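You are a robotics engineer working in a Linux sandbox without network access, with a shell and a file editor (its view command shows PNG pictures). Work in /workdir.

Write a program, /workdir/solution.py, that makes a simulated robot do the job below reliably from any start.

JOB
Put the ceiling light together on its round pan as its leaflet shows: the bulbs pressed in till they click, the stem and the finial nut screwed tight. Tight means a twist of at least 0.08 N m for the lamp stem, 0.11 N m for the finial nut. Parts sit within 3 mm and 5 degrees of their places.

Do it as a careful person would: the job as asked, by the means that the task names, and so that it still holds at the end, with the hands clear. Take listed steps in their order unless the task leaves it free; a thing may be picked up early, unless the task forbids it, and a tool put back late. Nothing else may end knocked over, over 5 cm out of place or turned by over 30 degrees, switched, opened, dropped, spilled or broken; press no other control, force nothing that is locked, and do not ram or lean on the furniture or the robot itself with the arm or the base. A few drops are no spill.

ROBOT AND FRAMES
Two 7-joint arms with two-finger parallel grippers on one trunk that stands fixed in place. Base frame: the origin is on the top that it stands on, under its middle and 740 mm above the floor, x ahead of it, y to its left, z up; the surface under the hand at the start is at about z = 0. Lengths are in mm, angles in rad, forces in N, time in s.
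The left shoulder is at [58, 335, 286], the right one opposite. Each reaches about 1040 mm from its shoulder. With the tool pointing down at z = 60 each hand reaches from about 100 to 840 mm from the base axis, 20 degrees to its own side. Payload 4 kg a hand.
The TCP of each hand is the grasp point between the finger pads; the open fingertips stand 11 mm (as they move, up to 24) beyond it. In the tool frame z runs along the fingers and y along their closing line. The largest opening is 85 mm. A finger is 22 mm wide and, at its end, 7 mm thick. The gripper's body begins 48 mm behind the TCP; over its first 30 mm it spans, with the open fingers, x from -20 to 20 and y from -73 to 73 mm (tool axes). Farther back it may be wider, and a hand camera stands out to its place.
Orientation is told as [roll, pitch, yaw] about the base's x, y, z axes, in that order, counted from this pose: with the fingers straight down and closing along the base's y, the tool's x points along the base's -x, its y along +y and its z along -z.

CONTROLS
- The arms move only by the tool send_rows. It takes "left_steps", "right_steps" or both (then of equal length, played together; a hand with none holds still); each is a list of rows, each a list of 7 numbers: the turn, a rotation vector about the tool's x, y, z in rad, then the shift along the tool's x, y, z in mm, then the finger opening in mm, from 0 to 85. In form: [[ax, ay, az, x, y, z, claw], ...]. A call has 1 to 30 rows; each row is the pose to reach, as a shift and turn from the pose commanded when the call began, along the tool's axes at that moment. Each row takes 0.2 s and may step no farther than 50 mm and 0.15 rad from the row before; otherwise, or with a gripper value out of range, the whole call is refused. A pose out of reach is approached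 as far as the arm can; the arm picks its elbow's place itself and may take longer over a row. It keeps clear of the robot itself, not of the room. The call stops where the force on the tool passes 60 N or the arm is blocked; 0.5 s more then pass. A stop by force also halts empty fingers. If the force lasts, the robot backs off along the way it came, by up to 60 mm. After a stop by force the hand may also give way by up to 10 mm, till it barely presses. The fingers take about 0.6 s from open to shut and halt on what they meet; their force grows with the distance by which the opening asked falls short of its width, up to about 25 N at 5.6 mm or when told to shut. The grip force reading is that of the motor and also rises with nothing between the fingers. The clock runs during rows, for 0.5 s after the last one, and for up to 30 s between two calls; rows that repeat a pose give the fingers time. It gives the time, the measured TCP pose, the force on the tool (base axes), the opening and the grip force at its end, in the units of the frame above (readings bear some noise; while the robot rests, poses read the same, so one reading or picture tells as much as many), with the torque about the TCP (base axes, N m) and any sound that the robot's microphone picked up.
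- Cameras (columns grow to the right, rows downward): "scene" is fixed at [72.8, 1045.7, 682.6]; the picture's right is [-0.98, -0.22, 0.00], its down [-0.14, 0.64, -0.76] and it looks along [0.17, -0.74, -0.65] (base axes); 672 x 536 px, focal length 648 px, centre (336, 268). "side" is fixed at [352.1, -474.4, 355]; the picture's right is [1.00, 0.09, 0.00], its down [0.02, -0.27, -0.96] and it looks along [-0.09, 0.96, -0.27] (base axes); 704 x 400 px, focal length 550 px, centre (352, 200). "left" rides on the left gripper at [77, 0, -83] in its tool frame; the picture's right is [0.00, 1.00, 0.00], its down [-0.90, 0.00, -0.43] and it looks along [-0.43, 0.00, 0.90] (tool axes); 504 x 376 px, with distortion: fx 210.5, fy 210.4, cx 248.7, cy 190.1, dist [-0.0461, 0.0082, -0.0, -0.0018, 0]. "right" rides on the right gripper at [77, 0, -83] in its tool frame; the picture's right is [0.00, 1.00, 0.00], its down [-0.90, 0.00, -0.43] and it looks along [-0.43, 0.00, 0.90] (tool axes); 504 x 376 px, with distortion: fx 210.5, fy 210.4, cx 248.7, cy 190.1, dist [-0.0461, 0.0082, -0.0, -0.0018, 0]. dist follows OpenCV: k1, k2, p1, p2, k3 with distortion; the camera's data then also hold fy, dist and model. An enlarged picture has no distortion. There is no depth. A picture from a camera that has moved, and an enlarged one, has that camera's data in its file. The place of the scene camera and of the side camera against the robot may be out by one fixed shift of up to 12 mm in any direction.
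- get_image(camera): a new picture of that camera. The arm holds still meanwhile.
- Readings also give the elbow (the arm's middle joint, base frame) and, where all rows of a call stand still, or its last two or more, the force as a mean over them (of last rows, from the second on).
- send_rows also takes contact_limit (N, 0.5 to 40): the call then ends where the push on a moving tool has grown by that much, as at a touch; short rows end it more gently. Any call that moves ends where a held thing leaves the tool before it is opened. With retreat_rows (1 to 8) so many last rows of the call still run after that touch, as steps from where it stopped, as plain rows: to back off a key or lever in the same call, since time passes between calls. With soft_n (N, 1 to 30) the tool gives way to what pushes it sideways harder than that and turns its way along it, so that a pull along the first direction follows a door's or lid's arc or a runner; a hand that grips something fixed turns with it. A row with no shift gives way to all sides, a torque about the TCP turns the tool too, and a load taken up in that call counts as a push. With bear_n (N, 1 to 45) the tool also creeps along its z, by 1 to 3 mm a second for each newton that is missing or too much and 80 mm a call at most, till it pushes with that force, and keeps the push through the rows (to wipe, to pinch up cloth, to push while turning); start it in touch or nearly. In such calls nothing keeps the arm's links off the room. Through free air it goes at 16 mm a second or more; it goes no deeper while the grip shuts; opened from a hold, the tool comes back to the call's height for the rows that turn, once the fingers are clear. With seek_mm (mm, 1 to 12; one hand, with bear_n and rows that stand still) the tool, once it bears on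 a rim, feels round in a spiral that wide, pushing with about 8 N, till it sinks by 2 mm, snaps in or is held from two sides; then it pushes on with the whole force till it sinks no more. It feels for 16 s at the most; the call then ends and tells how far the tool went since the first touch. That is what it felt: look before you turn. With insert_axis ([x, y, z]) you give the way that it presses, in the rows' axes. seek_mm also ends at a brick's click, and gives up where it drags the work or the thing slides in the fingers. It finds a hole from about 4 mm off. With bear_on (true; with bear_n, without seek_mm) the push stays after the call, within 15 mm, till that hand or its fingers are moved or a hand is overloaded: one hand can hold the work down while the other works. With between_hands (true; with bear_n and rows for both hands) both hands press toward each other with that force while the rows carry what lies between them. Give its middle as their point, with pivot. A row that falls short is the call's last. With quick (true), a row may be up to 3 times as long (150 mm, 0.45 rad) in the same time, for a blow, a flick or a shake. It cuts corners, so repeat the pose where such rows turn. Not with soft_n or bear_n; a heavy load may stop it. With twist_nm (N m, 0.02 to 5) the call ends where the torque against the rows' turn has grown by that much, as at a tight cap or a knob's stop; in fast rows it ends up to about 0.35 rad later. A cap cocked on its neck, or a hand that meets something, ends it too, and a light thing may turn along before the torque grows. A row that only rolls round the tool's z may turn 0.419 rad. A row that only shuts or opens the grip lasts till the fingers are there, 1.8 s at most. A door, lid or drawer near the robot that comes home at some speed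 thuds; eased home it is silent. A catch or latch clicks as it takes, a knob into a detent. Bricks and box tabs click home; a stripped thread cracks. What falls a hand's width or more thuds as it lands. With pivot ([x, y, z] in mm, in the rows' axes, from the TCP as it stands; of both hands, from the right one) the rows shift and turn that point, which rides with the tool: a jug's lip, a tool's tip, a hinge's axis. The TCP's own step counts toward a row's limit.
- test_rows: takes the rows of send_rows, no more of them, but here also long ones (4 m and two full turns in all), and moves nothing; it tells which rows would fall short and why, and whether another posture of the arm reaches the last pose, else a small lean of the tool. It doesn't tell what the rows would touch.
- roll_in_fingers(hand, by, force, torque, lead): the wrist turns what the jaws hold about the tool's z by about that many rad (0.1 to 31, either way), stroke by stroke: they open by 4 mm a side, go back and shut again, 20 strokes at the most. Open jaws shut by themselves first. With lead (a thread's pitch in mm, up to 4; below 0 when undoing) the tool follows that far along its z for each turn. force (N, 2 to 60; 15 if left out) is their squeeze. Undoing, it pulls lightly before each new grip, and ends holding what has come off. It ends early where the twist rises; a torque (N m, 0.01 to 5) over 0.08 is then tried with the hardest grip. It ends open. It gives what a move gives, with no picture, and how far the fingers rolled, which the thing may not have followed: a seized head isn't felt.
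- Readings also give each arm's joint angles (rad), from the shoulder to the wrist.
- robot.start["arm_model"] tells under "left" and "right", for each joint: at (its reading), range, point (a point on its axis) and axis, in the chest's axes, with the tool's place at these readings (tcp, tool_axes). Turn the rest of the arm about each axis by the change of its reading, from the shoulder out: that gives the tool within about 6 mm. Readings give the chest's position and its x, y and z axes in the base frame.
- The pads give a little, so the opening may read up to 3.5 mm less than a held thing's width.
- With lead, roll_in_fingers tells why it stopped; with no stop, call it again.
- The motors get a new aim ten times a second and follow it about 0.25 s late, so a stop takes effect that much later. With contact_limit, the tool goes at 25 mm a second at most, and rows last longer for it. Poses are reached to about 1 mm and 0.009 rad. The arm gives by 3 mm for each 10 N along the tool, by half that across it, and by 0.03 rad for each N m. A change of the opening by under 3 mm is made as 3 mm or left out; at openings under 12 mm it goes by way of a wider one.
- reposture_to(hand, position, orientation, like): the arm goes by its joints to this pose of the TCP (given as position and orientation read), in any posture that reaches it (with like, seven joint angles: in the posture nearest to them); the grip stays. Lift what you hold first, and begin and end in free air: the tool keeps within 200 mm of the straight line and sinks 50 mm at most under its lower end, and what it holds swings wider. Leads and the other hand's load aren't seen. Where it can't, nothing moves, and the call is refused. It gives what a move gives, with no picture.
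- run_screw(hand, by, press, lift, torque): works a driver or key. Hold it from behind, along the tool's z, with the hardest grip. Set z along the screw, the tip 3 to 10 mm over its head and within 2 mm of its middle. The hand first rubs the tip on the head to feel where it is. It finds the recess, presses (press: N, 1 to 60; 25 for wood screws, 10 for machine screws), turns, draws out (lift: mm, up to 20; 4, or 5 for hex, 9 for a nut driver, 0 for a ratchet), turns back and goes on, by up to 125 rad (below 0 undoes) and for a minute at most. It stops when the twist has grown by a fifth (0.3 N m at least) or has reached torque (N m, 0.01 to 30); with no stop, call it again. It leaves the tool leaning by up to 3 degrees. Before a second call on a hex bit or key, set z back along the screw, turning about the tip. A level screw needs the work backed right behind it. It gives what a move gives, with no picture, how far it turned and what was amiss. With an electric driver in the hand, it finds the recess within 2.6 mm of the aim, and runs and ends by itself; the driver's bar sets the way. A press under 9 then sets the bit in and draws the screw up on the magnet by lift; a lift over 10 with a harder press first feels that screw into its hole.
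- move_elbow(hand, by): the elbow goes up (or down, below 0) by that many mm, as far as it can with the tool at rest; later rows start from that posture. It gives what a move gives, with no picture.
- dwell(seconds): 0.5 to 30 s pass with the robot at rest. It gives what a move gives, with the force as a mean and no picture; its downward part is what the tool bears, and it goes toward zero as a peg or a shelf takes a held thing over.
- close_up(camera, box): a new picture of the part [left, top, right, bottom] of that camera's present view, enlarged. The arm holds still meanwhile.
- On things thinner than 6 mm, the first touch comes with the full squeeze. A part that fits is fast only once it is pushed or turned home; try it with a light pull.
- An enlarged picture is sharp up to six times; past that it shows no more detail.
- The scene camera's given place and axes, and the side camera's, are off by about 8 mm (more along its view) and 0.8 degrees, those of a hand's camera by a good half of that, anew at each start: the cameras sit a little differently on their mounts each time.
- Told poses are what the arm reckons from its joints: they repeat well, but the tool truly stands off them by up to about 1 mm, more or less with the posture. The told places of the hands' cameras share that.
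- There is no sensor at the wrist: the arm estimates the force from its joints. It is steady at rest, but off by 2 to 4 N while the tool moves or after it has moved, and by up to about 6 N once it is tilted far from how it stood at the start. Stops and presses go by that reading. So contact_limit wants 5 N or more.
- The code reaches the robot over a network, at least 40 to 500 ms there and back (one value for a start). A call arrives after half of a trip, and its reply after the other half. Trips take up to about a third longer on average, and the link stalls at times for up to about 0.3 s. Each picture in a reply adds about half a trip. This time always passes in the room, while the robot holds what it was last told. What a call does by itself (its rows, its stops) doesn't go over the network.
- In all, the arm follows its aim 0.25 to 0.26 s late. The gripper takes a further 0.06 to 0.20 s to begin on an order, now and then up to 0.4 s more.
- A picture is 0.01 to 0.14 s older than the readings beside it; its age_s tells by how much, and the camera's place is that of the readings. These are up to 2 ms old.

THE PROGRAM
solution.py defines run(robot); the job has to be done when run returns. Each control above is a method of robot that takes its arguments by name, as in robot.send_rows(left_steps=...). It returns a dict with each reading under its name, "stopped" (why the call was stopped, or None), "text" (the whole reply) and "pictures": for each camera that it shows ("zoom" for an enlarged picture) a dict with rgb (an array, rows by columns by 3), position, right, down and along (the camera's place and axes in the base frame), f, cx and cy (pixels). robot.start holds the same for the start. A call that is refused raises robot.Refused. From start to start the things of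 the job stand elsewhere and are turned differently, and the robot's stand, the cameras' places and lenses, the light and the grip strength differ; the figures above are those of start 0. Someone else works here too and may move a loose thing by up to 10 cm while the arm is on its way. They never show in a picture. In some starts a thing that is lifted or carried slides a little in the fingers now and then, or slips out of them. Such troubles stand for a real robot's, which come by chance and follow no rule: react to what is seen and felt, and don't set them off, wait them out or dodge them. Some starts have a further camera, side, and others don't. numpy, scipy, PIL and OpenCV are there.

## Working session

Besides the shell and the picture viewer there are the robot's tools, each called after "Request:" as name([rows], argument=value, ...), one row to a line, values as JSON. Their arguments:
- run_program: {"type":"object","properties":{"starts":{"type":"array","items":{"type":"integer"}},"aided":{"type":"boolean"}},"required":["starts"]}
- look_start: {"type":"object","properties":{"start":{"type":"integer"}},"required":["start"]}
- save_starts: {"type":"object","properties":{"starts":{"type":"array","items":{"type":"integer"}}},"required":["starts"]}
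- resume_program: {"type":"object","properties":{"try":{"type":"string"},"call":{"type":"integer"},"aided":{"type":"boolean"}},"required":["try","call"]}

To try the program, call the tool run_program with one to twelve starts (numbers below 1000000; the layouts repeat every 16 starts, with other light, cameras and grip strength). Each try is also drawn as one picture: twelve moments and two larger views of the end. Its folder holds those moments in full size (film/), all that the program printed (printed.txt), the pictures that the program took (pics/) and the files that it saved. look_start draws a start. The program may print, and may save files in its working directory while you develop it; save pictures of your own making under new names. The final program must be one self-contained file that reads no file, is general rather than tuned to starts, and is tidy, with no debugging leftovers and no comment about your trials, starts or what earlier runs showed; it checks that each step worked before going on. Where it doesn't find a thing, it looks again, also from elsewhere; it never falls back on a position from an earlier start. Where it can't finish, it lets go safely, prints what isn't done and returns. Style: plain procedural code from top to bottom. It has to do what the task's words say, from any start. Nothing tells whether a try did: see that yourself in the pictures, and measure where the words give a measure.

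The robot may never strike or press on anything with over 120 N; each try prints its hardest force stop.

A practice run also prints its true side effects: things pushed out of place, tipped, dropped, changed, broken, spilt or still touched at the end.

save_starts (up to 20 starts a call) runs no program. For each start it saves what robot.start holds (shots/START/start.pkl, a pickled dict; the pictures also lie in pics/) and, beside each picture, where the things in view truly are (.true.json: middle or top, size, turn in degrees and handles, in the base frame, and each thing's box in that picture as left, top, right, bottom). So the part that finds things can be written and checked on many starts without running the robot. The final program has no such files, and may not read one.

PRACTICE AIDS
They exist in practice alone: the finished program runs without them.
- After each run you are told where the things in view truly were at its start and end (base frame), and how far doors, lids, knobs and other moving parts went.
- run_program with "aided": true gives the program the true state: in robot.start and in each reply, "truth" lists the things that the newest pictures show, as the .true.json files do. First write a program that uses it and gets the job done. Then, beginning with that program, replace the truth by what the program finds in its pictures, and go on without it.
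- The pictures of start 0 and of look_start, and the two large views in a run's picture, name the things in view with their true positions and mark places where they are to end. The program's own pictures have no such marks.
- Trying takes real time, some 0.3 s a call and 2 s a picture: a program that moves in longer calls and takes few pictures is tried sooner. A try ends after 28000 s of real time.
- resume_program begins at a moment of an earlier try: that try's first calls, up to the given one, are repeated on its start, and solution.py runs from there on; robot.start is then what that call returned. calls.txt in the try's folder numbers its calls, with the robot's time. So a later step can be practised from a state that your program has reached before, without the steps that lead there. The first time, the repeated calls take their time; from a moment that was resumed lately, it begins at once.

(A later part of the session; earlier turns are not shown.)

```bash
cd /workdir && cat src/d_calib.py src/e_parts.py src/f_survey.py
```

```text
# ---------------------------------------------------------------- the hand cameras' true mounts

def gripper_outline():
    """Edges of the open pads and of the palm, in the tool frame."""
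    edges = []
    for s in (1, -1):
        edges += [line((-10.8, s * 42.84, -24), (-10.8, s * 42.84, 3), 12),
                  line((-6, s * 42.84, 11.2), (6, s * 42.84, 11.2), 6),
                  line((11.36, s * 44.33, -25), (11.36, s * 44.33, 5), 12),
                  line((11.36, s * 49.4, -25), (11.36, s * 49.4, 5), 12),
                  line((11.36, s * 45.3, -26.48), (11.36, s * 49, -26.48), 4),
                  line((10, s * 45.3, 9.59), (10, s * 48.8, 9.59), 4),
                  line((10.93, s * 8.5, -48.8), (10.93, s * 14.7, -48.8), 8),
                  line((10.93, s * 15.39, -49.3), (10.93, s * 15.39, -51.1), 5),
                  line((10.93, s * 7.07, -49.01), (10.93, s * 0.8, -50.7), 8)]
    return np.vstack(edges)


def gripper_pictures(robot, hand):
    centre, f = LENS[hand]["centre"], LENS[hand]["f"]
    boxes = [(-0.85, 0.05, -0.08, 0.62), (0.06, 0.05, 0.83, 0.62), (-0.4, 0.31, 0.37, 0.88)]
    return [picture_of(robot, hand, np.tile(centre, 2) + f * vec(*box)) for box in boxes]


def measure_mount(hand, views):
    """Sets MOUNT from pictures of the hand's own open fingers; tells whether they fitted."""
    edges, views, pose = gripper_outline(), [dict(view, camera=CAMERA) for view in views], np.eye(4)
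    for step, count, blur in ((1.5, 10, 5.0), (0.5, 4, 2.5)):
        pose = search_part(views, lambda eye: edges, [pose], grid(*[steps(count * step, step)] * 3), blur)[0]
    pose, share = fit_part(views, lambda eye: edges, pose, CAMERA, (5, 5, 5), (0.01, 0.01, 0.01), (8, 6, 4, 3, 2))
    if share > 0.22:
        MOUNT[hand] = inverse(pose) @ CAMERA
    return hand in MOUNT


# ---------------------------------------------------------------- the parts' shapes
# A part's frame has its z along the part's axis and its origin at the lower end. A profile lists heights and radii.

SOCKETS = [43.1 * level(np.radians(120 * k - 90)) for k in range(3)]
SOCKET_TOP = 29.7
BULB = [(10.8, 10.5), *((53.5 + 7.3 * np.sin(a), 10.5 * np.cos(a)) for a in np.linspace(0, np.pi / 2, 7))]
STEM = [(0, 7.6), (13.8, 7.6), (13.8, 5.95), (61, 5.95), (61, 10.7), (85, 10.7), (85, 3.95), (122.5, 3.95), (122.5, 3), (124.2, 3)]
FINIAL = [(0, 11.4), (11, 11.4), (11, 12.9), (23.6, 12.9), (24.55, 9.9), (28.6, 4.27), (33.25, 5.7), (39.1, 1)]
RING = [(0, 21.1), (7, 21.1)]
PAN = [(0, 100), (19.7, 96.3), (19.7, 56), (SOCKET_TOP, 56)]
REFLECTOR = [(0, 74.45), (2, 74.45), (2, 14.5), (40, 14.5)]
DOME = [(0, 88), (20, 87.6), (40, 85.2), (55, 81), (70, 73), (80, 63.4), (90, 46), (98, 19.6), (117.8, 19.6)]


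def flanks(profile, eye, step):
    """Both sides of a turned shape as the eye sees them."""
    edges = [np.zeros((0, 6))]
    for low, high in zip(np.array(profile), np.array(profile[1:])):
        if high[0] > low[0]:
            count = int(np.ceil(norm(high - low) / step))
            h, r = (low + (np.arange(count)[:, None] + 0.5) / count * (high - low)).T
            slope = (high[1] - low[1]) / (high[0] - low[0])
            cosine = (r - slope * (h - eye[2])) / max(norm(eye[:2]), 1e-6)
            h, r, half = h[abs(cosine) < 1], r[abs(cosine) < 1], np.arccos(cosine[abs(cosine) < 1])
            for a in (heading(eye) + half, heading(eye) - half):
                points = np.column_stack([r * np.cos(a), r * np.sin(a), h])
                outward = np.column_stack([np.cos(a), np.sin(a), 0 * a - slope])
                edges.append(np.hstack([points, unit(np.cross(outward, points - eye))]))
    return np.vstack(edges)


def unhidden(edges, profile, eye):
    """The points of the edges that the turned shape doesn't hide from the eye."""
    outline = np.vstack(edges)
    rays = outline[:, None, :3] + unit(eye - outline[:, :3])[:, None] * np.geomspace(0.6, 150, 32)[:, None]
    radii = np.interp(rays[..., 2], *np.transpose(profile), left=0, right=0)
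    return outline[(norm(rays[..., :2]) > radii - 0.2).all(1)]


def slots_outline(eye):
    return np.vstack([rectangle(socket + SOCKET_TOP * EZ, 14.7, 5.53) for socket in SOCKETS] + [circle(96.3, 19.7, 60)])


def pan_outline(eye):
    return np.vstack([rectangle(socket + SOCKET_TOP * EZ, 21.14, 17.11) for socket in SOCKETS] + [slots_outline(eye)])


def reflector_outline(eye):
    holes = [rectangle(socket + 2 * EZ, 22.84, 18.81) for socket in SOCKETS]
    return np.vstack([circle(74.45, 2, 60), circle(14.5, 40, 20), circle(10.7, 40, 20), *holes])


def blade_outline(eye):
    """The edges of a bulb's chamfered blade on those of its faces that are turned to the eye."""
    corners = np.array([[1, 1], [-1, 1], [-1, -1], [1, -1]]) / 2
    tiers = np.array([np.column_stack([corners * size, np.full(4, z)])
                      for size, z in (((11.8, 2.35), 0), ((13.9, 4.75), 2.9), ((13.9, 4.75), 10.8))])
    after = np.roll(tiers, -1, 1)
    front = (np.cross(after - tiers, np.roll(tiers, -1, 0) - tiers) * (eye - tiers)).sum(-1) > 0
    edges = []
    for k in range(4):
        edges += [(tiers[0, k], after[0, k], 7 - 5 * (k % 2), front[0, k] or eye[2] < 0),
                  (tiers[2, k], after[2, k], 5 - 3 * (k % 2), front[1, k]),
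                  *((tiers[j, k], tiers[j + 1, k], 3 + 2 * j, front[j, k] or front[j, k - 1]) for j in (0, 1))]
    return np.vstack([line(a, b, count * int(seen)) for a, b, count, seen in edges])


def crown_outline(eye):
    """The silhouette of a bulb's rounded end, which is half of a flattened ball."""
    ball = frame(53.5 * EZ, np.diag([10.5, 10.5, 7.3]))
    toward = apply(inverse(ball), eye)
    rim = circle(np.sqrt(1 - 1 / dot(toward, toward)), 1 / norm(toward), 40)
    rim = placed(ball @ frame(np.zeros(3), turn(swing(EZ, toward))), rim)
    return rim[rim[:, 2] > 53.5]


def bulb_outline(eye):
    edges = [flanks(BULB[:2], eye, 2), crown_outline(eye), circle(10.5, 10.8, 24), circle(10.5, 26.3, 24), blade_outline(eye)]
    return unhidden(edges, BULB, eye)


def stem_outline(eye):
    """From near by, the sides of the hexagon and of the knurl are left out: they change as the stem turns."""
    sides = [STEM] if norm(eye) > 300 else [STEM[2:4], STEM[6:8]]
    rims = [circle(STEM[k][1], STEM[k][0], count) for k, count in ((0, 16), (2, 16), (5, 30), (6, 12), (9, 16))]
    return unhidden([flanks(side, eye, 3) for side in sides] + rims, STEM, eye)


def finial_outline(eye):
    sides = [FINIAL] if norm(eye) > 250 else [FINIAL[:2], FINIAL[5:]]
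    rims = [circle(FINIAL[k][1], FINIAL[k][0], count) for k, count in ((0, 40), (3, 24), (4, 16), (6, 20))]
    return unhidden([flanks(side, eye, 1.2) for side in sides] + rims, FINIAL, eye)


def ring_outline(eye):
    return unhidden([circle(21.1, 0), circle(21.1, 7), circle(4.77, 7, 16)], RING, eye)


def dome_outline(eye):
    return unhidden([circle(19.6, 117.8), circle(5.54, 117.8, 20), circle(88, 0)], DOME, eye)


def leaflet_outline(eye):
    """The sloping sides of a leaflet on its stand, whose origin is the middle of its foot."""
    return np.vstack([line((0, y, 0), (110, y, 190), 30) for y in (-210, 210)] + [line((0, -210, 0), (0, 210, 0), 20)])


# Per kind: its outline and profile, and the least score of a find; gripped upright, its width and how far down the tips go.
PARTS = {"pan": dict(outline=pan_outline, profile=PAN, score=0.36),
         "reflector": dict(outline=reflector_outline, profile=REFLECTOR, score=0.4, width=29, floor=23.5),
         "dome": dict(outline=dome_outline, profile=DOME, score=0.45, width=39, floor=100),
         "stem": dict(outline=stem_outline, profile=STEM, score=0.3, width=22.5, floor=62),
         "bulb": dict(outline=bulb_outline, profile=[(0, 7), (10.8, 7), *BULB], score=0.3, width=21, floor=34),
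         "finial": dict(outline=finial_outline, profile=FINIAL, score=0.33, width=26, floor=11.5),
         "ring": dict(outline=ring_outline, profile=RING, score=0.33, width=42, floor=1)}

# Per kind, heights in the pan's frame: where it comes to rest when set down, above which it can't touch anything, and
# where it waits while the camera looks at the lamp, how far aside. Further, how far above its seat the hand has to
# reach, by how much it may stay above its seat, and how many tries it gets, how far apart.
SEATS = {"reflector": dict(z=8, entry=34, look=100, aside=140, rise=45, high=3.5, tries=12, slack=0.65),
         "bulb": dict(z=18.8, entry=34, look=62, aside=0, rise=45, high=7, tries=6, slack=1.25),
         "stem": dict(z=20, entry=52, look=80, aside=0, rise=60, high=3.5, tries=10, slack=0.9),
         "dome": dict(z=8, entry=52, look=170, aside=210, rise=150, high=3.5, tries=10, slack=1.2),
         "ring": dict(z=126, entry=145, look=200, aside=0, rise=60, high=7.5, tries=10, slack=0.9),
         "finial": dict(z=139, entry=145, look=175, aside=0, rise=36, high=3.5, tries=10, slack=0.8)}

# Per kind that is screwed on: the twist to tighten it with, the least turn that this takes, and its height then.
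SCREWED = {"stem": dict(torque=0.15, turn=12, z=16), "finial": dict(torque=0.18, turn=22, z=134)}


def length_of(kind):
    return PARTS[kind]["profile"][-1][0]


def radius_of(kind):
    return max(radius for _, radius in PARTS[kind]["profile"])


def middle(kind, pose):
    return apply(pose, length_of(kind) / 2 * EZ)


def surface(profile, step):
    """Points all over a turned shape."""
    corners = np.array([(profile[0][0], 0), *profile, (profile[-1][0], 0)], float)
    rings = np.vstack([np.linspace(a, b, int(norm(b - a) / step) + 2) for a, b in zip(corners, corners[1:])])
    return np.vstack([circle(r, h, int(6.3 * r / step) + 4)[:, :3] for h, r in rings])


def lying(position, toward):
    """The pose of a part that lies with its axis along the heading."""
    return frame(position, np.array([np.cross(EZ, level(toward)), EZ, level(toward)]).T)


def standing(position, yaw=0.0):
    return frame(position, turn(EZ * yaw))


def rolled(pose, angle):
    return pose @ frame(np.zeros(3), turn(EZ * angle))


def tip_of(width):
    """How far the fingertips stand beyond the TCP."""
    return 24.2 - 13 * ((width / 2 - 5) / 37.5) ** 2


# ---------------------------------------------------------------- finding things on the table
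# The plan is a grid of cells on the table: its rows run along x, its columns along y.

CELL = 2.0
CORNER = np.array([-100.0, -960.0])
PLAN = (460, 1000)


def plan_to_pixels(view, z):
    cells = [[0, CELL, CORNER[0]], [CELL, 0, CORNER[1]], [0, 0, z], [0, 0, 1]]
    lens = [[view["f"], 0, view["centre"][0]], [0, view["f"], view["centre"][1]], [0, 0, 1]]
    return lens @ inverse(view["camera"])[:3] @ cells


def on_plan(view, image, z):
    return cv2.warpPerspective(image, plan_to_pixels(view, z), PLAN[::-1], flags=cv2.WARP_INVERSE_MAP | cv2.INTER_LINEAR)


def cells_of(points):
    cells = np.clip(np.rint((points[..., :2] - CORNER) / CELL).astype(int), 0, np.array(PLAN) - 1)
    return cells[..., 0], cells[..., 1]


def mean_plan(views, z, layer_of):
    """The mean over the views of layer_of(the view's colours and tints as they fall on the plan at height z)."""
    total, count = 0, np.zeros(PLAN, np.float32)
    for view in views:
        seen = cv2.erode(on_plan(view, np.ones(view["colour"].shape[:2], np.uint8), z), np.ones((5, 5)))
        total = total + np.atleast_3d(layer_of(view)) * seen[..., None]
        count += seen
    return total / np.maximum(count, 1)[..., None]


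def add_table_colour(views):
    """Notes in each view the colour that the table has for its camera."""
    for hand in {view["hand"] for view in views}:
        own = [view for view in views if view["hand"] == hand]
        logs = np.log(np.vstack([view["colour"][::6, ::6].reshape(-1, 3) for view in own]) + 4)
        table = np.median(logs[logs.mean(1) > np.quantile(logs.mean(1), 0.4)], 0)
        for view in own:
            view["table"] = table


def tints(view):
    """Per pixel, how much lighter, warmer and greener than the table it is."""
    return cv2.transform(np.log(view["colour"] + 4) - view["table"], np.array([[1 / 3, 1 / 3, 1 / 3], [1, 0, -1], [-0.6, 1, -0.4]]))


def edge_plan(views, z):
    return mean_plan(views, z, lambda view: edge_directions(on_plan(view, view["colour"], z)))


def match_plan(edges, outline):
    """Per cell, how well the plan's edges agree with a level outline about it."""
    half = np.ceil(abs(outline[:, :2]).max(0) / CELL).astype(int) + 4
    kernel = np.zeros((*(2 * half + 1), 2), np.float32)
    angle = 2 * np.arctan2(-outline[:, 4], outline[:, 3])
    np.add.at(kernel, tuple((np.rint(outline[:, :2] / CELL).astype(int) + half).T), np.stack([np.cos(angle), np.sin(angle)], 1))
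    kernel = cv2.GaussianBlur(kernel, (0, 0), 0.8) / len(outline)
    return sum(cv2.filter2D(edges[..., k], -1, kernel[..., k], borderType=cv2.BORDER_CONSTANT) for k in (0, 1))


def blob_plan(layer, radius):
    """Per cell, how much a round patch about it stands out from its surroundings."""
    return cv2.GaussianBlur(layer, (0, 0), 0.6 * radius / CELL) - cv2.GaussianBlur(layer, (0, 0), 1.8 * radius / CELL)


def peaks(score, count, gap):
    """The places of the highest scores, a gap apart."""
    score, places = score.copy(), []
    for _ in range(count):
        row, column = np.unravel_index(score.argmax(), PLAN)
        places.append(vec(*(CORNER + CELL * vec(row, column)), 0))
        cv2.circle(score, (int(column), int(row)), int(gap / CELL), float(score.min()), -1)
    return places


def views_of(views, point, count=6):
    """The views that show the point, the nearest first."""
    showing = [view for view in views if inside(view, project(view, point), 12)]
    return sorted(showing, key=lambda view: norm(view["camera"][:3, 3] - point))[:count]


def all_round(count):
    return np.arange(count) * 2 * np.pi / count


def hints(kind, views):
    """Per cell, a sign of a part of that kind; and the ways in which it may rest with that sign at the origin."""
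    if kind == "bulb":
        tint = mean_plan(views, 12, lambda view: np.clip(on_plan(view, tints(view), 12), -0.8, 0.8))
        return blob_plan(0.5 * tint[..., 0] + tint[..., 1] + 3 * tint[..., 2], 12), \
            [lying(10.5 * EZ, a) @ frame(-43 * EZ) for a in all_round(24)]
    if kind == "finial":
        tint = mean_plan(views, 12, lambda view: np.clip(on_plan(view, tints(view), 12), -1.2, 0))
        return blob_plan(-tint[..., 0], 14), [lying(12.6 * EZ, a) @ frame(-15 * EZ) for a in all_round(24)] + [np.eye(4)]
    z, radius, foot, turns = {"pan": (19.7, 96.3, 0, 90), "reflector": (2, 74.45, 0, 72), "dome": (118, 19.6, 0, 1),
                              "ring": (7, 21.1, 0, 1), "stem": (91, 10.7, 6, 1)}[kind]
    return match_plan(edge_plan(views, z), circle(radius, 0, 400)), [standing(foot * EZ, a) for a in all_round(turns)]


def right_colour(kind, pose, views):
    """Bulbs are pale yellow, the stem is steel, the ring and the nut are dark bronze."""
    radius, z, low, high = {"bulb": (4, 43, (-0.3, -1, 0), (9, 0.7, 1)), "stem": (3, 68, (-9, -1, -1), (9, 0.5, 0.08)),
                            "finial": (5, 14, (-9, 0.03, -1), (-0.25, 0.55, 0.08)),
                            "ring": (17, 7, (-9, 0.03, -1), (-0.25, 0.55, 0.08))}.get(kind, (0, 0, -9, 9))
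    spots = apply(pose, circle(radius, z, 12)[:, :3])
    tint = np.median(np.vstack([sample(tints(view), project(view, spots)) for view in views]), 0)
    return ((low < tint) & (tint < high)).all()


def find(kind, views, allowed):
    """Poses where a part of that kind seems to rest, each with a score, the likeliest first."""
    signs, poses = hints(kind, views)
    outline_of, found = lamp_outline if kind == "pan" else PARTS[kind]["outline"], []
    for place in peaks(np.where(allowed, signs, signs.min()), 3 if len(poses) > 30 else 10, 20):
        near = views_of(views, place + poses[0][2, 3] * EZ + (kind in ("dome", "stem")) * 80 * EZ)
        if near:
            pose, _ = search_part(near, outline_of, [shifted(pose, place) for pose in poses],
                                  grid(steps(4, 2), steps(4, 2), [0, 4, 8]), 2.0)
            upright = pose[2, 2] > 0.7
            about = frame(pose[:3, 3]) if upright else pose @ frame(25 * EZ)
            spin = (0, 0, 0.05) if upright else (0.1, 0.1, 0)
            pose, _ = fit_part(near, outline_of, pose, about, (3, 3, 3), spin, (4, 3, 2))
            if right_colour(kind, pose, near):
                found.append(search_part(near, outline_of, [pose], np.zeros((1, 3)), 1.0))
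    return sorted(found, key=lambda item: -item[1])


def find_leaflets(views):
    edges, yaws, found = edge_plan(views, 0), steps(0.12, 0.015), []
    foot = line((0, -210, 0), (0, 210, 0), 400)
    scores = np.array([match_plan(edges, placed(standing(np.zeros(3), yaw), foot)) for yaw in yaws])
    for place in peaks(scores.max(0), 16, 60):
        pose = standing(place, yaws[scores[(slice(None), *cells_of(place))].argmax()])
        near = [view for view in views if inside(view, project(view, placed(pose, foot)[::20, :3])).any()]
        found.append(search_part(near, leaflet_outline, [pose], grid(steps(4, 2), steps(60, 2), [0]) @ pose[:3, :3].T, 1.5))
    return [pose for pose, score in found
            if score > 0.57 and all(score >= rival or norm(pose[:3, 3] - other[:3, 3]) > 300 for other, rival in found)]
```

```bash
cd /workdir && cat src/g_world.py src/h_plan.py src/j_run.py
```

```text
# ---------------------------------------------------------------- the map of the table

def seen_of(solids, occluders, eye):
    """The edges of the solids (kind, pose) that neither they nor the occluders hide from the eye."""
    edges = np.vstack([placed(pose, PARTS[kind]["outline"](apply(inverse(pose), eye))) for kind, pose in solids])
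    for kind, pose in occluders:
        edges = placed(pose, unhidden([placed(inverse(pose), edges)], PARTS[kind]["profile"], apply(inverse(pose), eye)))
    return edges


def lamp_outline(eye):
    return seen_of([("pan", np.eye(4))] + FITTED, FITTED, eye)


def part_points(kind, pose):
    return apply(pose, surface(PARTS[kind]["profile"], 1.5))


def lamp_points():
    return [part_points(kind, ROOM["pan"] @ seat) for kind, seat in [("pan", np.eye(4))] + FITTED]


def leaflet_points(pose):
    points = grid(np.arange(0, 195, 1.5), steps(212, 1.5), [0.0])
    points[:, 2] = np.minimum(265, 5 + 1.755 * points[:, 0])
    return apply(pose, points)


def trunk_points():
    column = surface([(0, 50), (340, 50)], 1.9)
    return [column + shoulder(hand) * vec(1, 1, 0) for hand in HANDS] + [column]


def raised(heights, solids):
    heights = heights.copy()
    for points in solids:
        np.maximum.at(heights, cells_of(points), points[:, 2])
    return cv2.morphologyEx(heights, cv2.MORPH_CLOSE, np.ones((2, 2)))


def swollen(heights, margin):
    return cv2.dilate(heights, cv2.getStructuringElement(cv2.MORPH_ELLIPSE, [2 * round(margin / CELL) + 1] * 2))


def heights_without(thing=None):
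    """The height of what stands on each cell."""
    if "clutter" not in ROOM:
        return np.zeros(PLAN, np.float32)
    return raised(ROOM["clutter"], lamp_points() + [part_points(*other.values()) for other in LOOSE if other is not thing])


def clutter_heights(views, known):
    """Heights of what looks unlike the table from every side and is none of the known solids."""
    for view in views:
        tint, unknown = tints(view), np.ones(view["colour"].shape[:2], np.uint8)
        for points in known:
            pixels = np.clip(project(view, points[::len(points) // 2000 + 1]), -9999, 9999)
            cv2.fillConvexPoly(unknown, cv2.convexHull(pixels.astype(np.int32)), 0)
        sharp = cv2.morphologyEx(tint[..., 0], cv2.MORPH_GRADIENT, np.ones((3, 3))) > 0.25
        odd = ((norm(tint[..., 1:] * vec(1, 2)) > 0.25) | (tint[..., 0] < -0.85) | sharp).astype(np.uint8)
        odd, unknown = cv2.morphologyEx(odd, cv2.MORPH_CLOSE, np.ones((9, 9))), cv2.erode(unknown, np.ones((11, 11)))
        view["odd"] = np.dstack([odd * unknown, unknown])
    levels, slices = (2, 8, 14, 20, 27, 35, 45, 60, 80, 100), []
    for z in levels[:-1]:
        odd, unknown = mean_plan(views, z, lambda view: on_plan(view, np.float32(view["odd"]), z)).transpose(2, 0, 1)
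        slices.append(odd > 0.85 * unknown + 0.02)
    heights, labels = np.zeros(PLAN, np.float32), cv2.connectedComponents(slices[0].astype(np.uint8))[1]
    for solid, top in zip(np.logical_and.accumulate(slices), levels[1:]):
        narrowed = cv2.erode((slices[0] & ~solid).astype(np.uint8), np.ones((4, 4)))    # a thing ends where it narrows
        heights[solid & ~np.isin(labels, labels[narrowed > 0])] = top
    lightness = mean_plan(views, 0, lambda view: on_plan(view, tints(view)[..., 0], 0))[100:300, :, 0]
    heights[:, np.quantile(lightness, 0.7, axis=0) < -0.5] = 8                          # beyond the table's edge
    return cv2.erode(heights, np.ones((3, 3)))


def best_finds(kind, views, count, allowed):
    """Up to count good finds of that kind that don't overlap."""
    poses = []
    for pose, score in find(kind, views, allowed):
        if score > PARTS[kind]["score"] and all(norm(middle(kind, pose) - middle(kind, other)) > 19 for other in poses):
            poses.append(pose)
    return poses[:count]


def find_pan(views):
    poses = best_finds("pan", views, 1, np.ones(PLAN, bool))
    if not poses:
        raise Trouble("the pan wasn't seen")
    ROOM.update(pan=at_height(poses[0], ROOM["pan"][2, 3]) if FITTED else poses[0], lost=False)


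def map_table(views, wanted):
    """Finds the pan, the wanted parts and whatever else is in the way."""
    find_pan(views)
    fixed, LOOSE[:] = trunk_points() + [leaflet_points(pose) for pose in find_leaflets(views)], []
    for kind in sorted(set(wanted), key=list(PARTS).index):
        taken = [part_points(*thing.values()) for thing in LOOSE if (kind, thing["kind"]) != ("ring", "bulb")]
        allowed = raised(np.zeros(PLAN, np.float32), fixed + taken + lamp_points()[1:]) < (4 if kind == "ring" else 15)
        LOOSE.extend({"kind": kind, "pose": pose} for pose in best_finds(kind, views, wanted.count(kind), allowed))
    known = fixed + lamp_points() + [part_points(*thing.values()) for thing in LOOSE]
    ROOM["clutter"] = raised(clutter_heights(views, known), fixed)


# ---------------------------------------------------------------- choosing hands, grips and ways

LEANS = (0, 0.12, -0.12, 0.25, -0.25, 0.42, -0.42, 0.62, -0.62)
# Per kind that may lie: its axis's height then, and the places along it for the pads, each with the width there.
LYING = {"bulb": dict(rest=10.5, anchors={21: 21, 32: 21, 44: 21, 54: 21}),
         "finial": dict(rest=12.6, anchors={-2: 23, 12: 26}),
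         "stem": dict(rest=9.5, anchors={46: 12})}


def hand_points(width):
    """Points on the gripper, its camera and the wrist, in the tool frame."""
    w, t, points = width / 2, tip_of(width), []
    for low, high in (((-6, w, t - 3), (6, w + 7, t)), ((-11, w, t - 37), (11, w + 7, t - 3)), ((-8, w, t - 42), (8, w + 13, t - 7)),
                      ((-14, w, t - 56), (14, w + 31, t - 42)), ((-20, 0, -100), (20, 70, -52)), ((-38, 0, -200), (38, 38, -100)),
                      ((-57, 0, -122), (-32, 15, -84)), ((62, 0, -116), (98, 15, -84)), ((35, 0, -175), (78, 48, -135)),
                      ((-50, 0, -360), (50, 50, -200))):
        counts = (vec(*high) - low) / (7 + (t - high[2]) / 8)
        points.append(grid(*[np.linspace(a, b, int(count) + 2) for a, b, count in zip(low, high, counts)]))
    points = np.vstack(points)
    return np.vstack([points, points * vec(1, -1, 1)])


def overlap(heights, poses, points, margins=0):
    """For each pose, how deep the points (lowered by their margins) reach into the heights."""
    spots = points @ poses[:, :3, :3].transpose(0, 2, 1) + poses[:, None, :3, 3]
    return (heights[cells_of(spots)] + margins - spots[..., 2]).max(1)


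def strain(hand, poses, rise=45):
    """The cost of each pose for the arm, with a straight way down to it from that much higher."""
    least = np.minimum(ease(hand, poses), ease(hand, shifted(poses, rise * EZ)))
    return np.where(least >= 0, 1.5 * (1 - least) ** 2, np.inf) + 0.05 * abs(lean_and_twist(hand, poses)[1])


def cost(hand, poses, widths, heights, rise=45):
    """The cost of each pose for the arm, for the room that the opened hand has there and for earlier failures there."""
    flat, widths = poses.reshape(-1, 4, 4), np.broadcast_to(widths, poses.shape[:-2]).ravel()
    total, tight, loose = strain(hand, flat, rise), swollen(heights, 2), swollen(heights, 8)
    for width in np.unique(widths):
        points = hand_points(width + PLAY)
        margins = np.clip(-points[:, 2] / 5, 0, 14)
        for some in np.array_split(np.flatnonzero(np.isfinite(total) & (widths == width)), len(total) // 2000 + 1):
            deep, near = overlap(tight, flat[some], points, margins / 3), overlap(loose, flat[some], points, margins)
            total[some] += np.where(deep > 0, 8 + deep / 2, 0) + np.clip(near / 10, 0, 1.2)
    for missed in MISSED:
        offsets = inverse(missed) @ flat
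        total += 3 * ((norm(offsets[:, :3, 3]) < 15) & (abs(offsets[:, 1, 1]) > 0.9))
    return total.reshape(poses.shape[:-2])


def is_lying(pose):
    return abs(pose[2, 2]) < 0.6


def levelled(pose):
    """The pose; if the part lies, rolled so that its x is level."""
    return rolled(pose, np.arctan2(-pose[2, 0], pose[2, 1])) if is_lying(pose) else pose


def upright_grips(kind):
    """Tool poses in the part's frame for a grip along its axis, what each costs, and the width gripped."""
    grips, part = [], PARTS[kind]
    for lean, side in grid(LEANS[:1 if kind in SCREWED else None], all_round(24)):
        x = np.clip(18 * lean, -7, 7)
        tips = pointing_down((part["floor"] + (11 - abs(x)) * abs(np.sin(lean))) * EZ, side, lean)
        grips.append((tips @ frame(-vec(x, 0, tip_of(part["width"]))), 2.5 * abs(lean), part["width"]))
    return [np.array(column) for column in zip(*grips)]


def lying_grips(kind):
    """The same for a lying part, across it or end to end; the first grip is the one for handing it over."""
    grips, part, length = [], LYING[kind], length_of(kind)
    holds = [(anchor, side, width, 0) for anchor, width in part["anchors"].items() for side in (np.pi, 0)]
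    holds += [(length / 2, side, length, 1) for side in (np.pi / 2, -np.pi / 2) if length < 70]
    for anchor, side, width, extra in holds:
        for lean in LEANS:
            tips = pointing_down(vec(anchor, 0, 1.7 - part["rest"] + 9 * abs(np.sin(lean))), side, lean)
            grips.append((inverse(lying(np.zeros(3), 0)) @ backed(tips, tip_of(width)), extra + 2.5 * abs(lean), width))
    return [np.array(column) for column in zip(*grips)]


def seats(kind):
    """The poses in the pan's frame where the part may go."""
    z = SEATS[kind]["z"] * EZ
    if kind == "bulb":
        free = [socket for socket in SOCKETS if all(norm(socket[:2] - seat[:2, 3]) > 9 for _, seat in FITTED)]
        return np.array([standing(socket + z, yaw) for socket in free for yaw in all_round(2)])
    return np.array([standing(z, yaw) for yaw in all_round(1 if kind == "reflector" else 24)])


def seat_costs(hand, kind, grips, heights):
    """For each seat and each grip, the cost of putting the part there."""
    rise = SEATS[kind]["rise"]
    return cost(hand, ROOM["pan"] @ seats(kind)[:, None] @ grips, PARTS[kind]["width"], heights, rise)


def room_around(heights, places):
    """How far the bare table reaches around each place."""
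    return cv2.distanceTransform((heights < 1).astype(np.uint8), cv2.DIST_L2, 5)[cells_of(places)] * CELL


def free_spots(kind, pose, heights):
    """Poses in which the part can be put down on bare table."""
    places = grid(np.arange(180.0, 480, 10), steps(420, 10), [0])
    spare = room_around(heights, places) - max(radius_of(kind), length_of(kind) / 2 * is_lying(pose))
    best = [np.argmax(np.where(abs(places[:, 1] - y) < 50, np.minimum(spare, 45) - abs(places[:, 0] - 330) / 20, -99))
            for y in steps(400, 100)]
    places = [places[k] for k in best if spare[k] > 12]
    if is_lying(pose):
        return [backed(lying(place + LYING[kind]["rest"] * EZ, a), length_of(kind) / 2) for place in places for a in all_round(12)]
    return [standing(place, a) for place in places + [pose[:3, 3]] * int(pose[2, 3] < 3) for a in all_round(12)]


def plan(thing):
    """The cost, hand, grip and width for taking the part, and the spot to put it first if it can't be fitted from there."""
    kind, pose, heights = thing["kind"], thing["pose"], heights_without(thing)
    grips, extra, widths = upright_grips(kind)
    onward = np.array([seat_costs(hand, kind, grips, heights).min(0) + extra for hand in HANDS])
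    if is_lying(pose):
        (grips, extra, widths), pose = lying_grips(kind), levelled(pose)
        onward = np.where(np.arange(len(grips)) == 0, onward.min(1)[::-1, None], np.inf)
    here = np.array([cost(hand, pose @ grips, widths, heights) for hand in HANDS])
    total, spots = [here + onward], []
    if total[0].min() > 2:
        spots = free_spots(kind, pose, heights)
    if spots:
        there = np.array([cost(hand, np.array(spots)[:, None] @ grips, widths, heights) for hand in HANDS]).transpose(1, 0, 2)
        total += list(2.5 + here + extra + there + (there + onward).min((1, 2), keepdims=True))
    way, hand, grip = np.unravel_index(np.argmin(total), np.shape(total))
    return np.min(total), HANDS[hand], grips[grip], widths[grip], ([None] + spots)[way]


# ---------------------------------------------------------------- the job

ORDER = ["reflector", "bulb", "bulb", "bulb", "stem", "dome", "ring", "finial"]
NAMES = {"stem": "lamp stem", "dome": "dome shade", "ring": "trim ring", "finial": "finial nut"}


def begin(robot):
    take_readings(robot.start)
    for hand in HANDS:
        picture = robot.start["pictures"][hand]
        AIM[hand], CLAW[hand] = told(hand), 85.0
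        LENS[hand] = {"size": vec(*picture["rgb"].shape[1::-1]), "centre": vec(picture["cx"], picture["cy"]), "f": picture["f"]}


def back_off(robot):
    """Draws both hands clear of the work and parks those that are empty."""
    if len(LOAD) > 1:
        giver = next(iter(LOAD))
        let_go(robot, giver, -60 * AIM[giver][:3, 2])
    for hand in HANDS:
        if hand not in LOAD and CLAW[hand] < 1:
            set_claw(robot, hand, 30)
        if AIM[hand][2, 3] < 290:
            away = -AIM[hand][:3, 2] if hand not in LOAD and AIM[hand][2, 3] > 200 else EZ
            play(robot, hand, way_to(hand, shifted(AIM[hand], 60 * away)))
        if hand not in LOAD:
            park(robot, hand)


def take_stock(robot, setbacks):
    """Backs off and looks at the table anew. A bulb is gripped afresh; a part that keeps giving trouble is put down."""
    back_off(robot)
    for hand in HANDS:
        if hand not in MOUNT:
            calibrate(robot, hand)
    for hand in list(LOAD):
        if LOAD[hand]["kind"] == "bulb" and not held_across(hand):
            hand_back(robot, hand)
    if LOAD and setbacks % 3 == 0:
        put_down(robot, next(iter(LOAD)))
    shift = 30 * level(2.2 * setbacks) * (setbacks > 0)
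    if not LOAD:
        map_table(survey(robot, shift), ORDER[len(FITTED):])
    elif ROOM.get("lost"):
        find_pan(survey(robot, shift))


def work(robot):
    """Does the next thing that the job needs."""
    holder = next(iter(LOAD), None)
    if holder is None:
        hand, spot = pick(robot, ORDER[len(FITTED)])
        if spot is not None:
            put_down(robot, hand, spot)
    elif held_across(holder):
        hand_over(robot, holder)
    else:
        fit_load(robot, holder)


def finish(robot):
    """Leaves the hands empty and clear, and tells what isn't done."""
    for _ in range(3):
        with suppress(Trouble, robot.Refused):
            back_off(robot)
            if not LOAD:
                break
            put_down(robot, next(iter(LOAD)))
    if len(FITTED) < len(ORDER):
        print("Not fitted:", ", ".join(NAMES.get(kind, kind) for kind in ORDER[len(FITTED):]))


def run(robot):
    begin(robot)
    setbacks, turns, unsure = 0, 0, True
    while len(FITTED) < len(ORDER) and setbacks < 9 and turns < 24 and NOW["t"] < TIME_LIMIT:
        done, turns = len(FITTED), turns + 1
        try:
            if unsure:
                take_stock(robot, setbacks)
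            unsure = False
            work(robot)
        except (Trouble, robot.Refused) as trouble:
            print("Setback:", trouble)
            setbacks, unsure = setbacks + 1, True
        if len(FITTED) > done:
            setbacks, turns = 0, 0
    finish(robot)
```

```bash
cd /workdir && cat src/i_steps.py
```

```text
# ---------------------------------------------------------------- getting about

def lift_needed(hand, poses, heights):
    """For each pose, how much higher the hand and its load must be to pass well clear of the heights."""
    points = hand_points(CLAW[hand])
    if hand in LOAD:
        points = np.vstack([points, apply(LOAD[hand]["pose"], surface(PARTS[LOAD[hand]["kind"]]["profile"], 12))])
    return np.maximum(overlap(swollen(heights, 24), poses, points) + 25, 0)


def travel(robot, hand, goal):
    """Up, across and down to the goal, high enough to clear all that stands on the way."""
    start = AIM[hand]
    way = np.array([at_height(pose, 0) for pose in [start] + across(hand, start, goal)])
    z = max(start[2, 3], goal[2, 3], min(lift_needed(hand, way, np.maximum(heights_without(), 110)).max(), 330))
    sweep = abs(heading(goal[:3, 3] - shoulder(hand)) - heading(start[:3, 3] - shoulder(hand)))
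    for leg in np.array_split(way[1:], 1 + int(sweep / 1.3)):
        unwind(robot, hand, z)
        move(robot, hand, *way_to(hand, at_height(AIM[hand], z)), *[within_reach(hand, at_height(pose, z)) for pose in leg])
    unwind(robot, hand, z)
    move(robot, hand, *way_to(hand, goal))


def park(robot, hand):
    rest = pointing_down(vec(260, 700 * SIDE[hand], 330), 0.9 * SIDE[hand])
    if norm(AIM[hand][:3, 3] - rest[:3, 3]) > 20:
        travel(robot, hand, rest)


def calibrate(robot, hand):
    set_claw(robot, hand, 85.0)
    for x, y in ((440, 200), (380, 330), (400, 50), (330, 480)):
        travel(robot, hand, pointing_down(vec(x, y * SIDE[hand], 270), 0.0, -0.55))
        if measure_mount(hand, gripper_pictures(robot, hand)):
            return park(robot, hand)
    raise Trouble(f"the {hand} camera couldn't make out its own fingers")


def survey(robot, shift):
    """Pictures of the whole table, taken by the empty hands."""
    views, hands = [], [hand for hand in HANDS if hand not in LOAD]
    for hand in HANDS:
        park(robot, hand)
    for hand in hands:
        ys = [680, 450, 225, 0, -225][:5 if len(hands) == 1 else 4 if hand == "left" else 3]
        for x, y in [(230, y) for y in ys] + [(480, y) for y in ys[::-1]]:
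            travel(robot, hand, pointing_down(vec(x, y * SIDE[hand], 300) + shift, 0.0))
            views += [picture_of(robot, hand, box) for box in ((0, 0, 292, 218), (212, 0, 504, 218))]
        park(robot, hand)
    add_table_colour(views)
    return views


# ---------------------------------------------------------------- close looks

def look_at(robot, hand, kind, pose):
    if kind == "dome":
        return look(robot, hand, apply(pose, length_of(kind) * EZ), 70)
    return look(robot, hand, middle(kind, pose), 20 + 1.2 * max(2 * radius_of(kind), length_of(kind) * (kind != "stem" or 0.7)))


def turned_about(pose, about, spin):
    return about @ frame(np.zeros(3), turn(spin)) @ inverse(about) @ pose


def glass_shows(view, pose):
    """How much yellower the picture is at a bulb's glass than at its cap."""
    cap, glass = np.log(sample(view["colour"], project(view, apply(pose, np.outer((17, 42), EZ)))) + 4) @ vec(0, 1, -1)
    return glass - cap


def sight_part(robot, hand, kind, pose):
    """The pose of a part that rests near the given one, from a close look."""
    view, outline_of, about = look_at(robot, hand, kind, pose), PARTS[kind]["outline"], frame(middle(kind, pose))
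    wide, narrow, found = grid(steps(8, 0.8), steps(8, 0.8), [0]), grid(steps(4, 0.8), steps(4, 0.8), [0]), []
    if is_lying(pose):
        for end in (0, np.pi):
            start, _ = search_part([view], outline_of, [turned_about(pose, about, EZ * (end + a)) for a in steps(0.2, 0.05)], wide, 3.0)
            found.append(search_part([view], outline_of, [rolled(start, a) for a in all_round(24)[:12]], narrow, 3.0))
        pose = max(found, key=lambda item: item[1] + (kind == "bulb") * glass_shows(view, item[0]))[0]
        about, shift, spin = levelled(pose) @ frame(length_of(kind) / 2 * EZ), (2, 1.5, 2), (0.03, 0.05, 0.1)
    else:
        pose, _ = search_part([view], outline_of, [rolled(pose, a) for a in steps(0.1 * (kind == "reflector"), 0.025)], wide, 3.0)
        about, shift, spin = frame(middle(kind, pose)), (2, 2, 1.5), (0.004, 0.004, 0.03)
    pose, share = fit_part([view], outline_of, pose, about, shift, spin)
    if share < 0.3:
        raise Trouble(f"the {kind} isn't where it was")
    return pose


def held_across(hand):
    return abs(LOAD[hand]["pose"][2, 2]) < 0.6


def sight_load(robot, hand, viewer=None):
    """Measures how the held part sits in the fingers; the other hand's camera, as viewer, tells only how it is turned."""
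    load = LOAD[hand]
    blade_shows = load["kind"] == "bulb" and (viewer or held_across(hand))
    rolls = all_round(48)[:24] if blade_shows else steps(0.15 * (load["kind"] == "reflector"), 0.05)
    view = look_at(robot, viewer or hand, load["kind"], AIM[hand] @ load["pose"])
    tool = AIM[hand]
    before = tool @ load["pose"]
    along = unit(np.cross(np.cross(tool[:3, 1], before[:3, 2]), tool[:3, 1]))
    pads = frame(apply(tool, 12 * EZ), np.array([np.cross(tool[:3, 1], along), tool[:3, 1], along]).T)

    def beside_pads(eye):
        outline = PARTS[load["kind"]]["outline"](eye)
        x, y, z = apply(load["pose"], outline[:, :3]).T
        return outline[(abs(x) > 12) | (abs(y) < load["width"] / 2 - 1) | (z > tip_of(load["width"]) + 4)]

    shifts = grid(steps(7.5, 0.75), steps(3 * bool(viewer), 1), np.arange(-6, 7 if viewer else 21, 0.75)) @ tool[:3, :3].T
    slid, _ = search_part([view], beside_pads, [rolled(before, roll) for roll in rolls], shifts, 3.0)
    before = frame(before[:3, 3], slid[:3, :3])
    tilts = [turned_about(before, pads, a * EY) for a in steps(0.4 if held_across(hand) else 0.16, 0.04)]
    tilted, _ = search_part([view], beside_pads, tilts, shifts, 3.0)
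    spread = (1.5, 1.5 if viewer else 0.3, 1.5), (0.004, 0.02, 0.05 * (len(rolls) > 1))
    fits = [fit_part([view], beside_pads, start, pads, *spread) for start in (before, slid, tilted)]
    pose, share = fits[np.argmax([fits[0][1], fits[1][1] - 0.02, fits[2][1] - 0.06])]
    if share < 0.25:
        raise Trouble(f"the {load['kind']} can't be made out in the {hand} hand")
    if viewer:
        pose = shifted(pose, pads[:3, 3] - apply(pose @ inverse(before), pads[:3, 3]))
    load["pose"] = inverse(tool) @ pose


def sight_lamp(robot, hand, spot):
    """Measures the pan's pose, most exactly about the spot (in the pan's frame); its height only while the sockets show."""
    pan, solids = at_height(ROOM["pan"], LEVEL.get(hand, ROOM["pan"][2, 3])), [("pan", np.eye(4))] + FITTED
    hiding = FITTED + [(LOAD[hand]["kind"], inverse(pan) @ told(hand) @ LOAD[hand]["pose"])] if hand in LOAD else FITTED
    views = [look(robot, hand, apply(pan, 0.6 * spot[2] * EZ), 230), look(robot, hand, apply(pan, spot), 110 - spot[2] / 2)]
    pan, _ = search_part(views[:1], lambda eye: seen_of(solids, hiding, eye), [rolled(pan, a) for a in steps(0.15, 0.025)],
                         grid(steps(10, 1), steps(10, 1), [0]))
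    rise = 0.5 * (len(FITTED) < 4)
    pan, share = fit_part(views[:1], lambda eye: seen_of(solids, hiding, eye), pan, pan, (2, 2, rise), (0, 0, 0.03), (4, 3, 2))
    if share < 0.3:
        ROOM["lost"] = True
        raise Trouble("the lamp isn't where it was")
    solids = [(kind, seat) for kind, seat in solids if kind in ("pan", "stem")]
    ROOM["pan"], _ = fit_part(views, lambda eye: seen_of(solids, hiding, eye), pan, pan, (1, 1, rise), (0, 0, 0.01), (6, 4, 3, 2))
    LEVEL[hand] = ROOM["pan"][2, 3]


# ---------------------------------------------------------------- taking and putting

def grip(robot, hand, kind, pose, width):
    """Shuts the fingers on the part, whose pose in the tool frame is given."""
    if not -5 < set_claw(robot, hand, 0) - width < 3:
        set_claw(robot, hand, min(85, width + 2 * PLAY))
        raise Trouble(f"the {hand} hand didn't get hold of the {kind}")
    LOAD[hand] = {"kind": kind, "pose": pose, "width": opening(hand)}


def let_go(robot, hand, away):
    if hand in LOAD:
        set_claw(robot, hand, min(85, LOAD.pop(hand)["width"] + PLAY + 1))
    move(robot, hand, *way_to(hand, shifted(AIM[hand], away)))


def pick(robot, kind):
    """Takes up a part of that kind; returns the hand, and the spot to take it to first, if any."""
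    for _ in range(3):
        plans = [(plan(thing), thing) for thing in LOOSE if thing["kind"] == kind]
        if not plans:
            raise Trouble(f"no {kind} was seen")
        (total, hand, hold, width, spot), thing = min(plans, key=lambda item: item[0][0])
        if total > 30:
            raise Trouble(f"neither hand can get at the {kind}")
        park(robot, OTHER[hand])
        set_claw(robot, hand, width + PLAY)
        travel(robot, hand, shifted(levelled(thing["pose"]) @ hold, 70 * EZ))
        before = thing["pose"]
        thing["pose"] = sight_part(robot, hand, kind, before)
        if norm(thing["pose"][:3, 3] - before[:3, 3]) < 6:
            break
    else:
        raise Trouble(f"the {kind} doesn't keep its place")
    goal = levelled(thing["pose"]) @ hold
    move(robot, hand, within_reach(hand, shifted(goal, 65 * EZ)))
    short = feel(robot, hand, goal)
    MISSED.append(goal)
    if short > 4:
        raise Trouble(f"the {hand} hand met something on its way down to the {kind}")
    grip(robot, hand, kind, inverse(shifted(goal, short * EZ)) @ goal @ inverse(hold), width)
    MISSED.pop()
    LOOSE[:] = [other for other in LOOSE if other is not thing]
    move(robot, hand, shifted(AIM[hand], 45 * EZ))
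    return hand, spot


def put_down(robot, hand, spot=None):
    """Sets the held part on the table: on the spot, or else where there is room."""
    load, heights = LOAD[hand], heights_without()
    spots = free_spots(load["kind"], AIM[hand] @ load["pose"], heights) if spot is None else [spot]
    if not spots:
        raise Trouble(f"there is no room for the {load['kind']} on the table")
    spots = np.array([rolled(spot, a) for spot in spots for a in all_round(24 if is_lying(spot) else 1)])
    goals = spots @ inverse(load["pose"])
    best = np.argmin(cost(hand, goals, load["width"], heights) + 2.5 * norm(lean_and_twist(hand, goals)[0]))
    park(robot, OTHER[hand])
    travel(robot, hand, shifted(goals[best], 30 * EZ))
    feel(robot, hand, shifted(goals[best], -10 * EZ))
    LOOSE.append({"kind": load["kind"], "pose": spots[best]})
    let_go(robot, hand, 60 * EZ)


# ---------------------------------------------------------------- from hand to hand
# One hand holds the part across its axis and sees its lower end; the other holds it along its axis.

def meeting_pose(hand):
    """A pose for the hand that grips across the part: low over bare table, with room for the other hand opposite."""
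    heights, places = heights_without(), grid(np.arange(280.0, 460, 20), steps(400, 20), [80, 120, 170, 240])
    poses = {arm: np.array([pointing_down(place, SIDE[arm] * np.pi / 2, np.pi / 4) for place in places]) for arm in HANDS}
    total = sum(cost(arm, poses[arm], 70, heights, 70) for arm in HANDS) + places[:, 2] / 100
    return poses[hand][np.argmin(total - np.minimum(room_around(heights, places), 80) / 30)]


def crowding(crosswise, lengthwise, width):
    """For each pose of the hand that grips along the part, the cost of its nearness to the one that grips across it."""
    body, others = hand_points(width + 14), cKDTree(apply(crosswise, hand_points(width)))
    gaps = others.query([apply(pose, body[body[:, 2] < -10]) for pose in lengthwise])[0].min(1)
    return np.clip(20 - gaps, 0, None) / 2 + 0.2 * abs(lengthwise[:, :3, 1] @ crosswise[:3, 1])


def take_over(robot, giver, hold, width, side, slides=(0,)):
    """The other hand comes from that side and takes the part with that grip; the giver lets go and draws back."""
    taker, kind, held = OTHER[giver], LOAD[giver]["kind"], AIM[giver] @ LOAD[giver]["pose"]
    set_claw(robot, taker, width + 14)
    travel(robot, taker, shifted(held @ hold, 70 * side))
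    view, outline_of = look_at(robot, taker, kind, held), PARTS[kind]["outline"]
    shifts = grid(steps(6, 0.5), steps(6, 0.5), [0]) @ view["camera"][:3, :3].T
    seen, _ = search_part([view], outline_of, [backed(held, slide) for slide in slides], shifts, 3.0)
    seen, share = fit_part([view], outline_of, seen, frame(middle(kind, seen)), (1, 1, 1), (0, 0, 0))
    if share < 0.25:
        raise Trouble(f"the {taker} camera can't make out the {kind}")
    move(robot, taker, shifted(seen @ hold, 35 * side))
    short = feel(robot, taker, seen @ hold)
    if short > 4:
        raise Trouble(f"the hands didn't meet at the {kind}")
    grip(robot, taker, kind, inverse(shifted(seen @ hold, short * side)) @ seen, width)
    let_go(robot, giver, -60 * AIM[giver][:3, 2])


def hand_over(robot, giver):
    """Passes a part that is held across its axis to the other hand, in a grip that suits the lamp."""
    taker, kind = OTHER[giver], LOAD[giver]["kind"]
    park(robot, taker)
    travel(robot, giver, meeting_pose(giver))
    sight_load(robot, giver)
    tool, (grips, extra, widths) = AIM[giver], upright_grips(kind)
    held = tool @ LOAD[giver]["pose"]
    grips = shifted(grips, max(0, apply(inverse(held), apply(tool, 14 * EZ))[2] + 13 - PARTS[kind]["floor"]) * EZ)
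    heights = heights_without()
    total = seat_costs(taker, kind, grips, heights).min(0) + extra + crowding(tool, held @ grips, widths[0])
    total += sum(cost(taker, shifted(held @ grips, back * held[:3, 2]), widths[0] + PLAY, heights, 0) for back in (0, 70))
    take_over(robot, giver, grips[np.argmin(total)], widths[0], held[:3, 2])
    sight_load(robot, taker, giver)
    let_go(robot, giver, -40 * AIM[giver][:3, 2])
    park(robot, giver)


def hand_back(robot, giver):
    """Passes a bulb back, blade edge-on to the other hand's camera, so that it can be handed over afresh."""
    taker = OTHER[giver]
    meeting, (grips, _, widths) = meeting_pose(taker), lying_grips("bulb")
    helds = np.array([rolled(meeting @ inverse(grips[0]), a) for a in all_round(24)])
    tools = helds @ inverse(LOAD[giver]["pose"])
    total = cost(giver, tools, widths[0], heights_without(), 0) + crowding(meeting, tools, widths[0])
    best = np.argmin(total + abs(helds[:, :3, 1] @ meeting[:3, 2]))
    travel(robot, giver, tools[best])
    take_over(robot, giver, inverse(helds[best]) @ meeting, widths[0], -meeting[:3, 2], slides=(-4, 0, 4, 8, 12, 16))
    park(robot, giver)


# ---------------------------------------------------------------- fitting a part to the lamp

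def tool_for(hand, seat, z):
    """The tool's pose with its load over the seat, at that height."""
    return ROOM["pan"] @ at_height(seat, z) @ inverse(LOAD[hand]["pose"])


def hover(robot, hand, seat):
    """Brings the held part over its seat, and measures the pan and the part there."""
    load = LOAD[hand]
    kind, way, before = load["kind"], SEATS[load["kind"]], load["pose"]
    lookout = tool_for(hand, seat, way["look"])
    if way["aside"]:
        sides = np.array([shifted(lookout, aside * lookout[:3, 1]) for aside in (way["aside"], -way["aside"])])
        lifts = lift_needed(hand, sides, heights_without())
        sides = np.array([within_reach(hand, shifted(side, lift * EZ)) for side, lift in zip(sides, lifts)])
        lookout = sides[np.argmin(lifts / 50 - ease(hand, sides))]
    travel(robot, hand, lookout)
    sight_lamp(robot, hand, at_height(seat, 140 if way["look"] > 140 else SOCKET_TOP)[:3, 3])
    if way["aside"]:
        travel(robot, hand, tool_for(hand, seat, way["look"]))
    sight_load(robot, hand)
    if kind == "bulb" and norm(load["pose"][:3, 3] - before[:3, 3]) > 7:
        raise Trouble("the bulb has slid in the fingers")
    if kind == "reflector":
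        move(robot, hand, tool_for(hand, seat, way["entry"] + 4))
        sight_load(robot, hand)
        view = look(robot, hand, apply(ROOM["pan"], SOCKET_TOP * EZ), 200)
        ROOM["pan"], _ = fit_part([view], slots_outline, ROOM["pan"], ROOM["pan"], (1, 1, 0.5), (0, 0, 0.015), (4, 3, 2))


def lower(robot, hand, z, high, limit):
    """Lowers the hand toward height z, again as long as it gives way and sinks; returns how far above z it stays."""
    for _ in range(3):
        before = AIM[hand][2, 3]
        feel(robot, hand, at_height(AIM[hand], z - 9), limit)
        if AIM[hand][2, 3] < z + high or AIM[hand][2, 3] > before - 1:
            break
    return AIM[hand][2, 3] - z


def set_on_lamp(robot, hand, seat):
    """Lowers the held part to its seat; while it stays high, tries again a little to the side."""
    kind = LOAD[hand]["kind"]
    way = SEATS[kind]
    for k in range(way["tries"]):
        above = tool_for(hand, shifted(seat, way["slack"] * np.sqrt(k) * level(2.4 * k)), way["entry"])
        move(robot, hand, within_reach(hand, at_height(above, AIM[hand][2, 3])), above)
        high = lower(robot, hand, above[2, 3] - way["entry"] + way["z"], way["high"], 11 if kind == "bulb" else 6)
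        if high < -6:
            break
        if high < way["high"]:
            return
        move(robot, hand, at_height(AIM[hand], max(above[2, 3], AIM[hand][2, 3] + 4)))
    raise Trouble(f"the {kind} didn't go down into its place")


def press_home(robot, hand):
    for limit in (18, 26, 30):
        feel(robot, hand, shifted(AIM[hand], -9 * EZ), limit)
        if "snap" in HEARD:
            return
    raise Trouble("the bulb didn't click")


def screw_tight(robot, hand):
    """Screws down the part that stands on its thread, till the twist rises to its torque at the thread's end."""
    load, turned = LOAD.pop(hand), 0
    kind = load["kind"]
    slid = max(0, inverse(load["pose"])[2, 3] - tip_of(load["width"]) - PARTS[kind]["floor"])
    for _ in range(6):
        reply = take_readings(robot.roll_in_fingers(hand=hand, by=10.0, force=20, lead=1.5, torque=SCREWED[kind]["torque"]))
        AIM[hand], CLAW[hand], turned = told(hand), opening(hand), turned + reply["fingers rolled"]
        if "torque asked" in str(reply["stopped"]) and turned > SCREWED[kind]["turn"]:
            return
        move(robot, hand, pointing_down(vec(*ROOM["pan"][:2, 3], AIM[hand][2, 3] - slid), heading(AIM[hand][:3, 0])))
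        slid = 0
    raise Trouble(f"the {kind} didn't come tight")


def check_seated(robot, hand):
    """Looks at the part just let go; if it isn't at its seat, it counts as loose again."""
    kind, seat = FITTED[-1]
    sight_lamp(robot, hand, seat[:3, 3])
    pose = sight_part(robot, hand, kind, ROOM["pan"] @ seat)
    if norm(pose[:3, 3] - apply(ROOM["pan"], seat[:3, 3])) > 6:
        FITTED.pop()
        LOOSE.append({"kind": kind, "pose": pose})


def fit_load(robot, hand):
    """Puts the held part in its place on the lamp and makes sure of it."""
    kind = LOAD[hand]["kind"]
    park(robot, OTHER[hand])
    seat = seats(kind)[seat_costs(hand, kind, inverse(LOAD[hand]["pose"])[None], heights_without()).argmin()]
    MISSED.append(tool_for(hand, seat, seat[2, 3]))
    hover(robot, hand, seat)
    HEARD.clear()
    set_on_lamp(robot, hand, seat)
    if kind == "bulb" and "snap" not in HEARD:
        press_home(robot, hand)
    if kind in SCREWED:
        screw_tight(robot, hand)
        seat = at_height(seat, SCREWED[kind]["z"])
    FITTED.append((kind, seat))
    MISSED.clear()
    let_go(robot, hand, 70 * EZ)
    if kind in ("reflector", "dome", "ring"):
        check_seated(robot, hand)
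```

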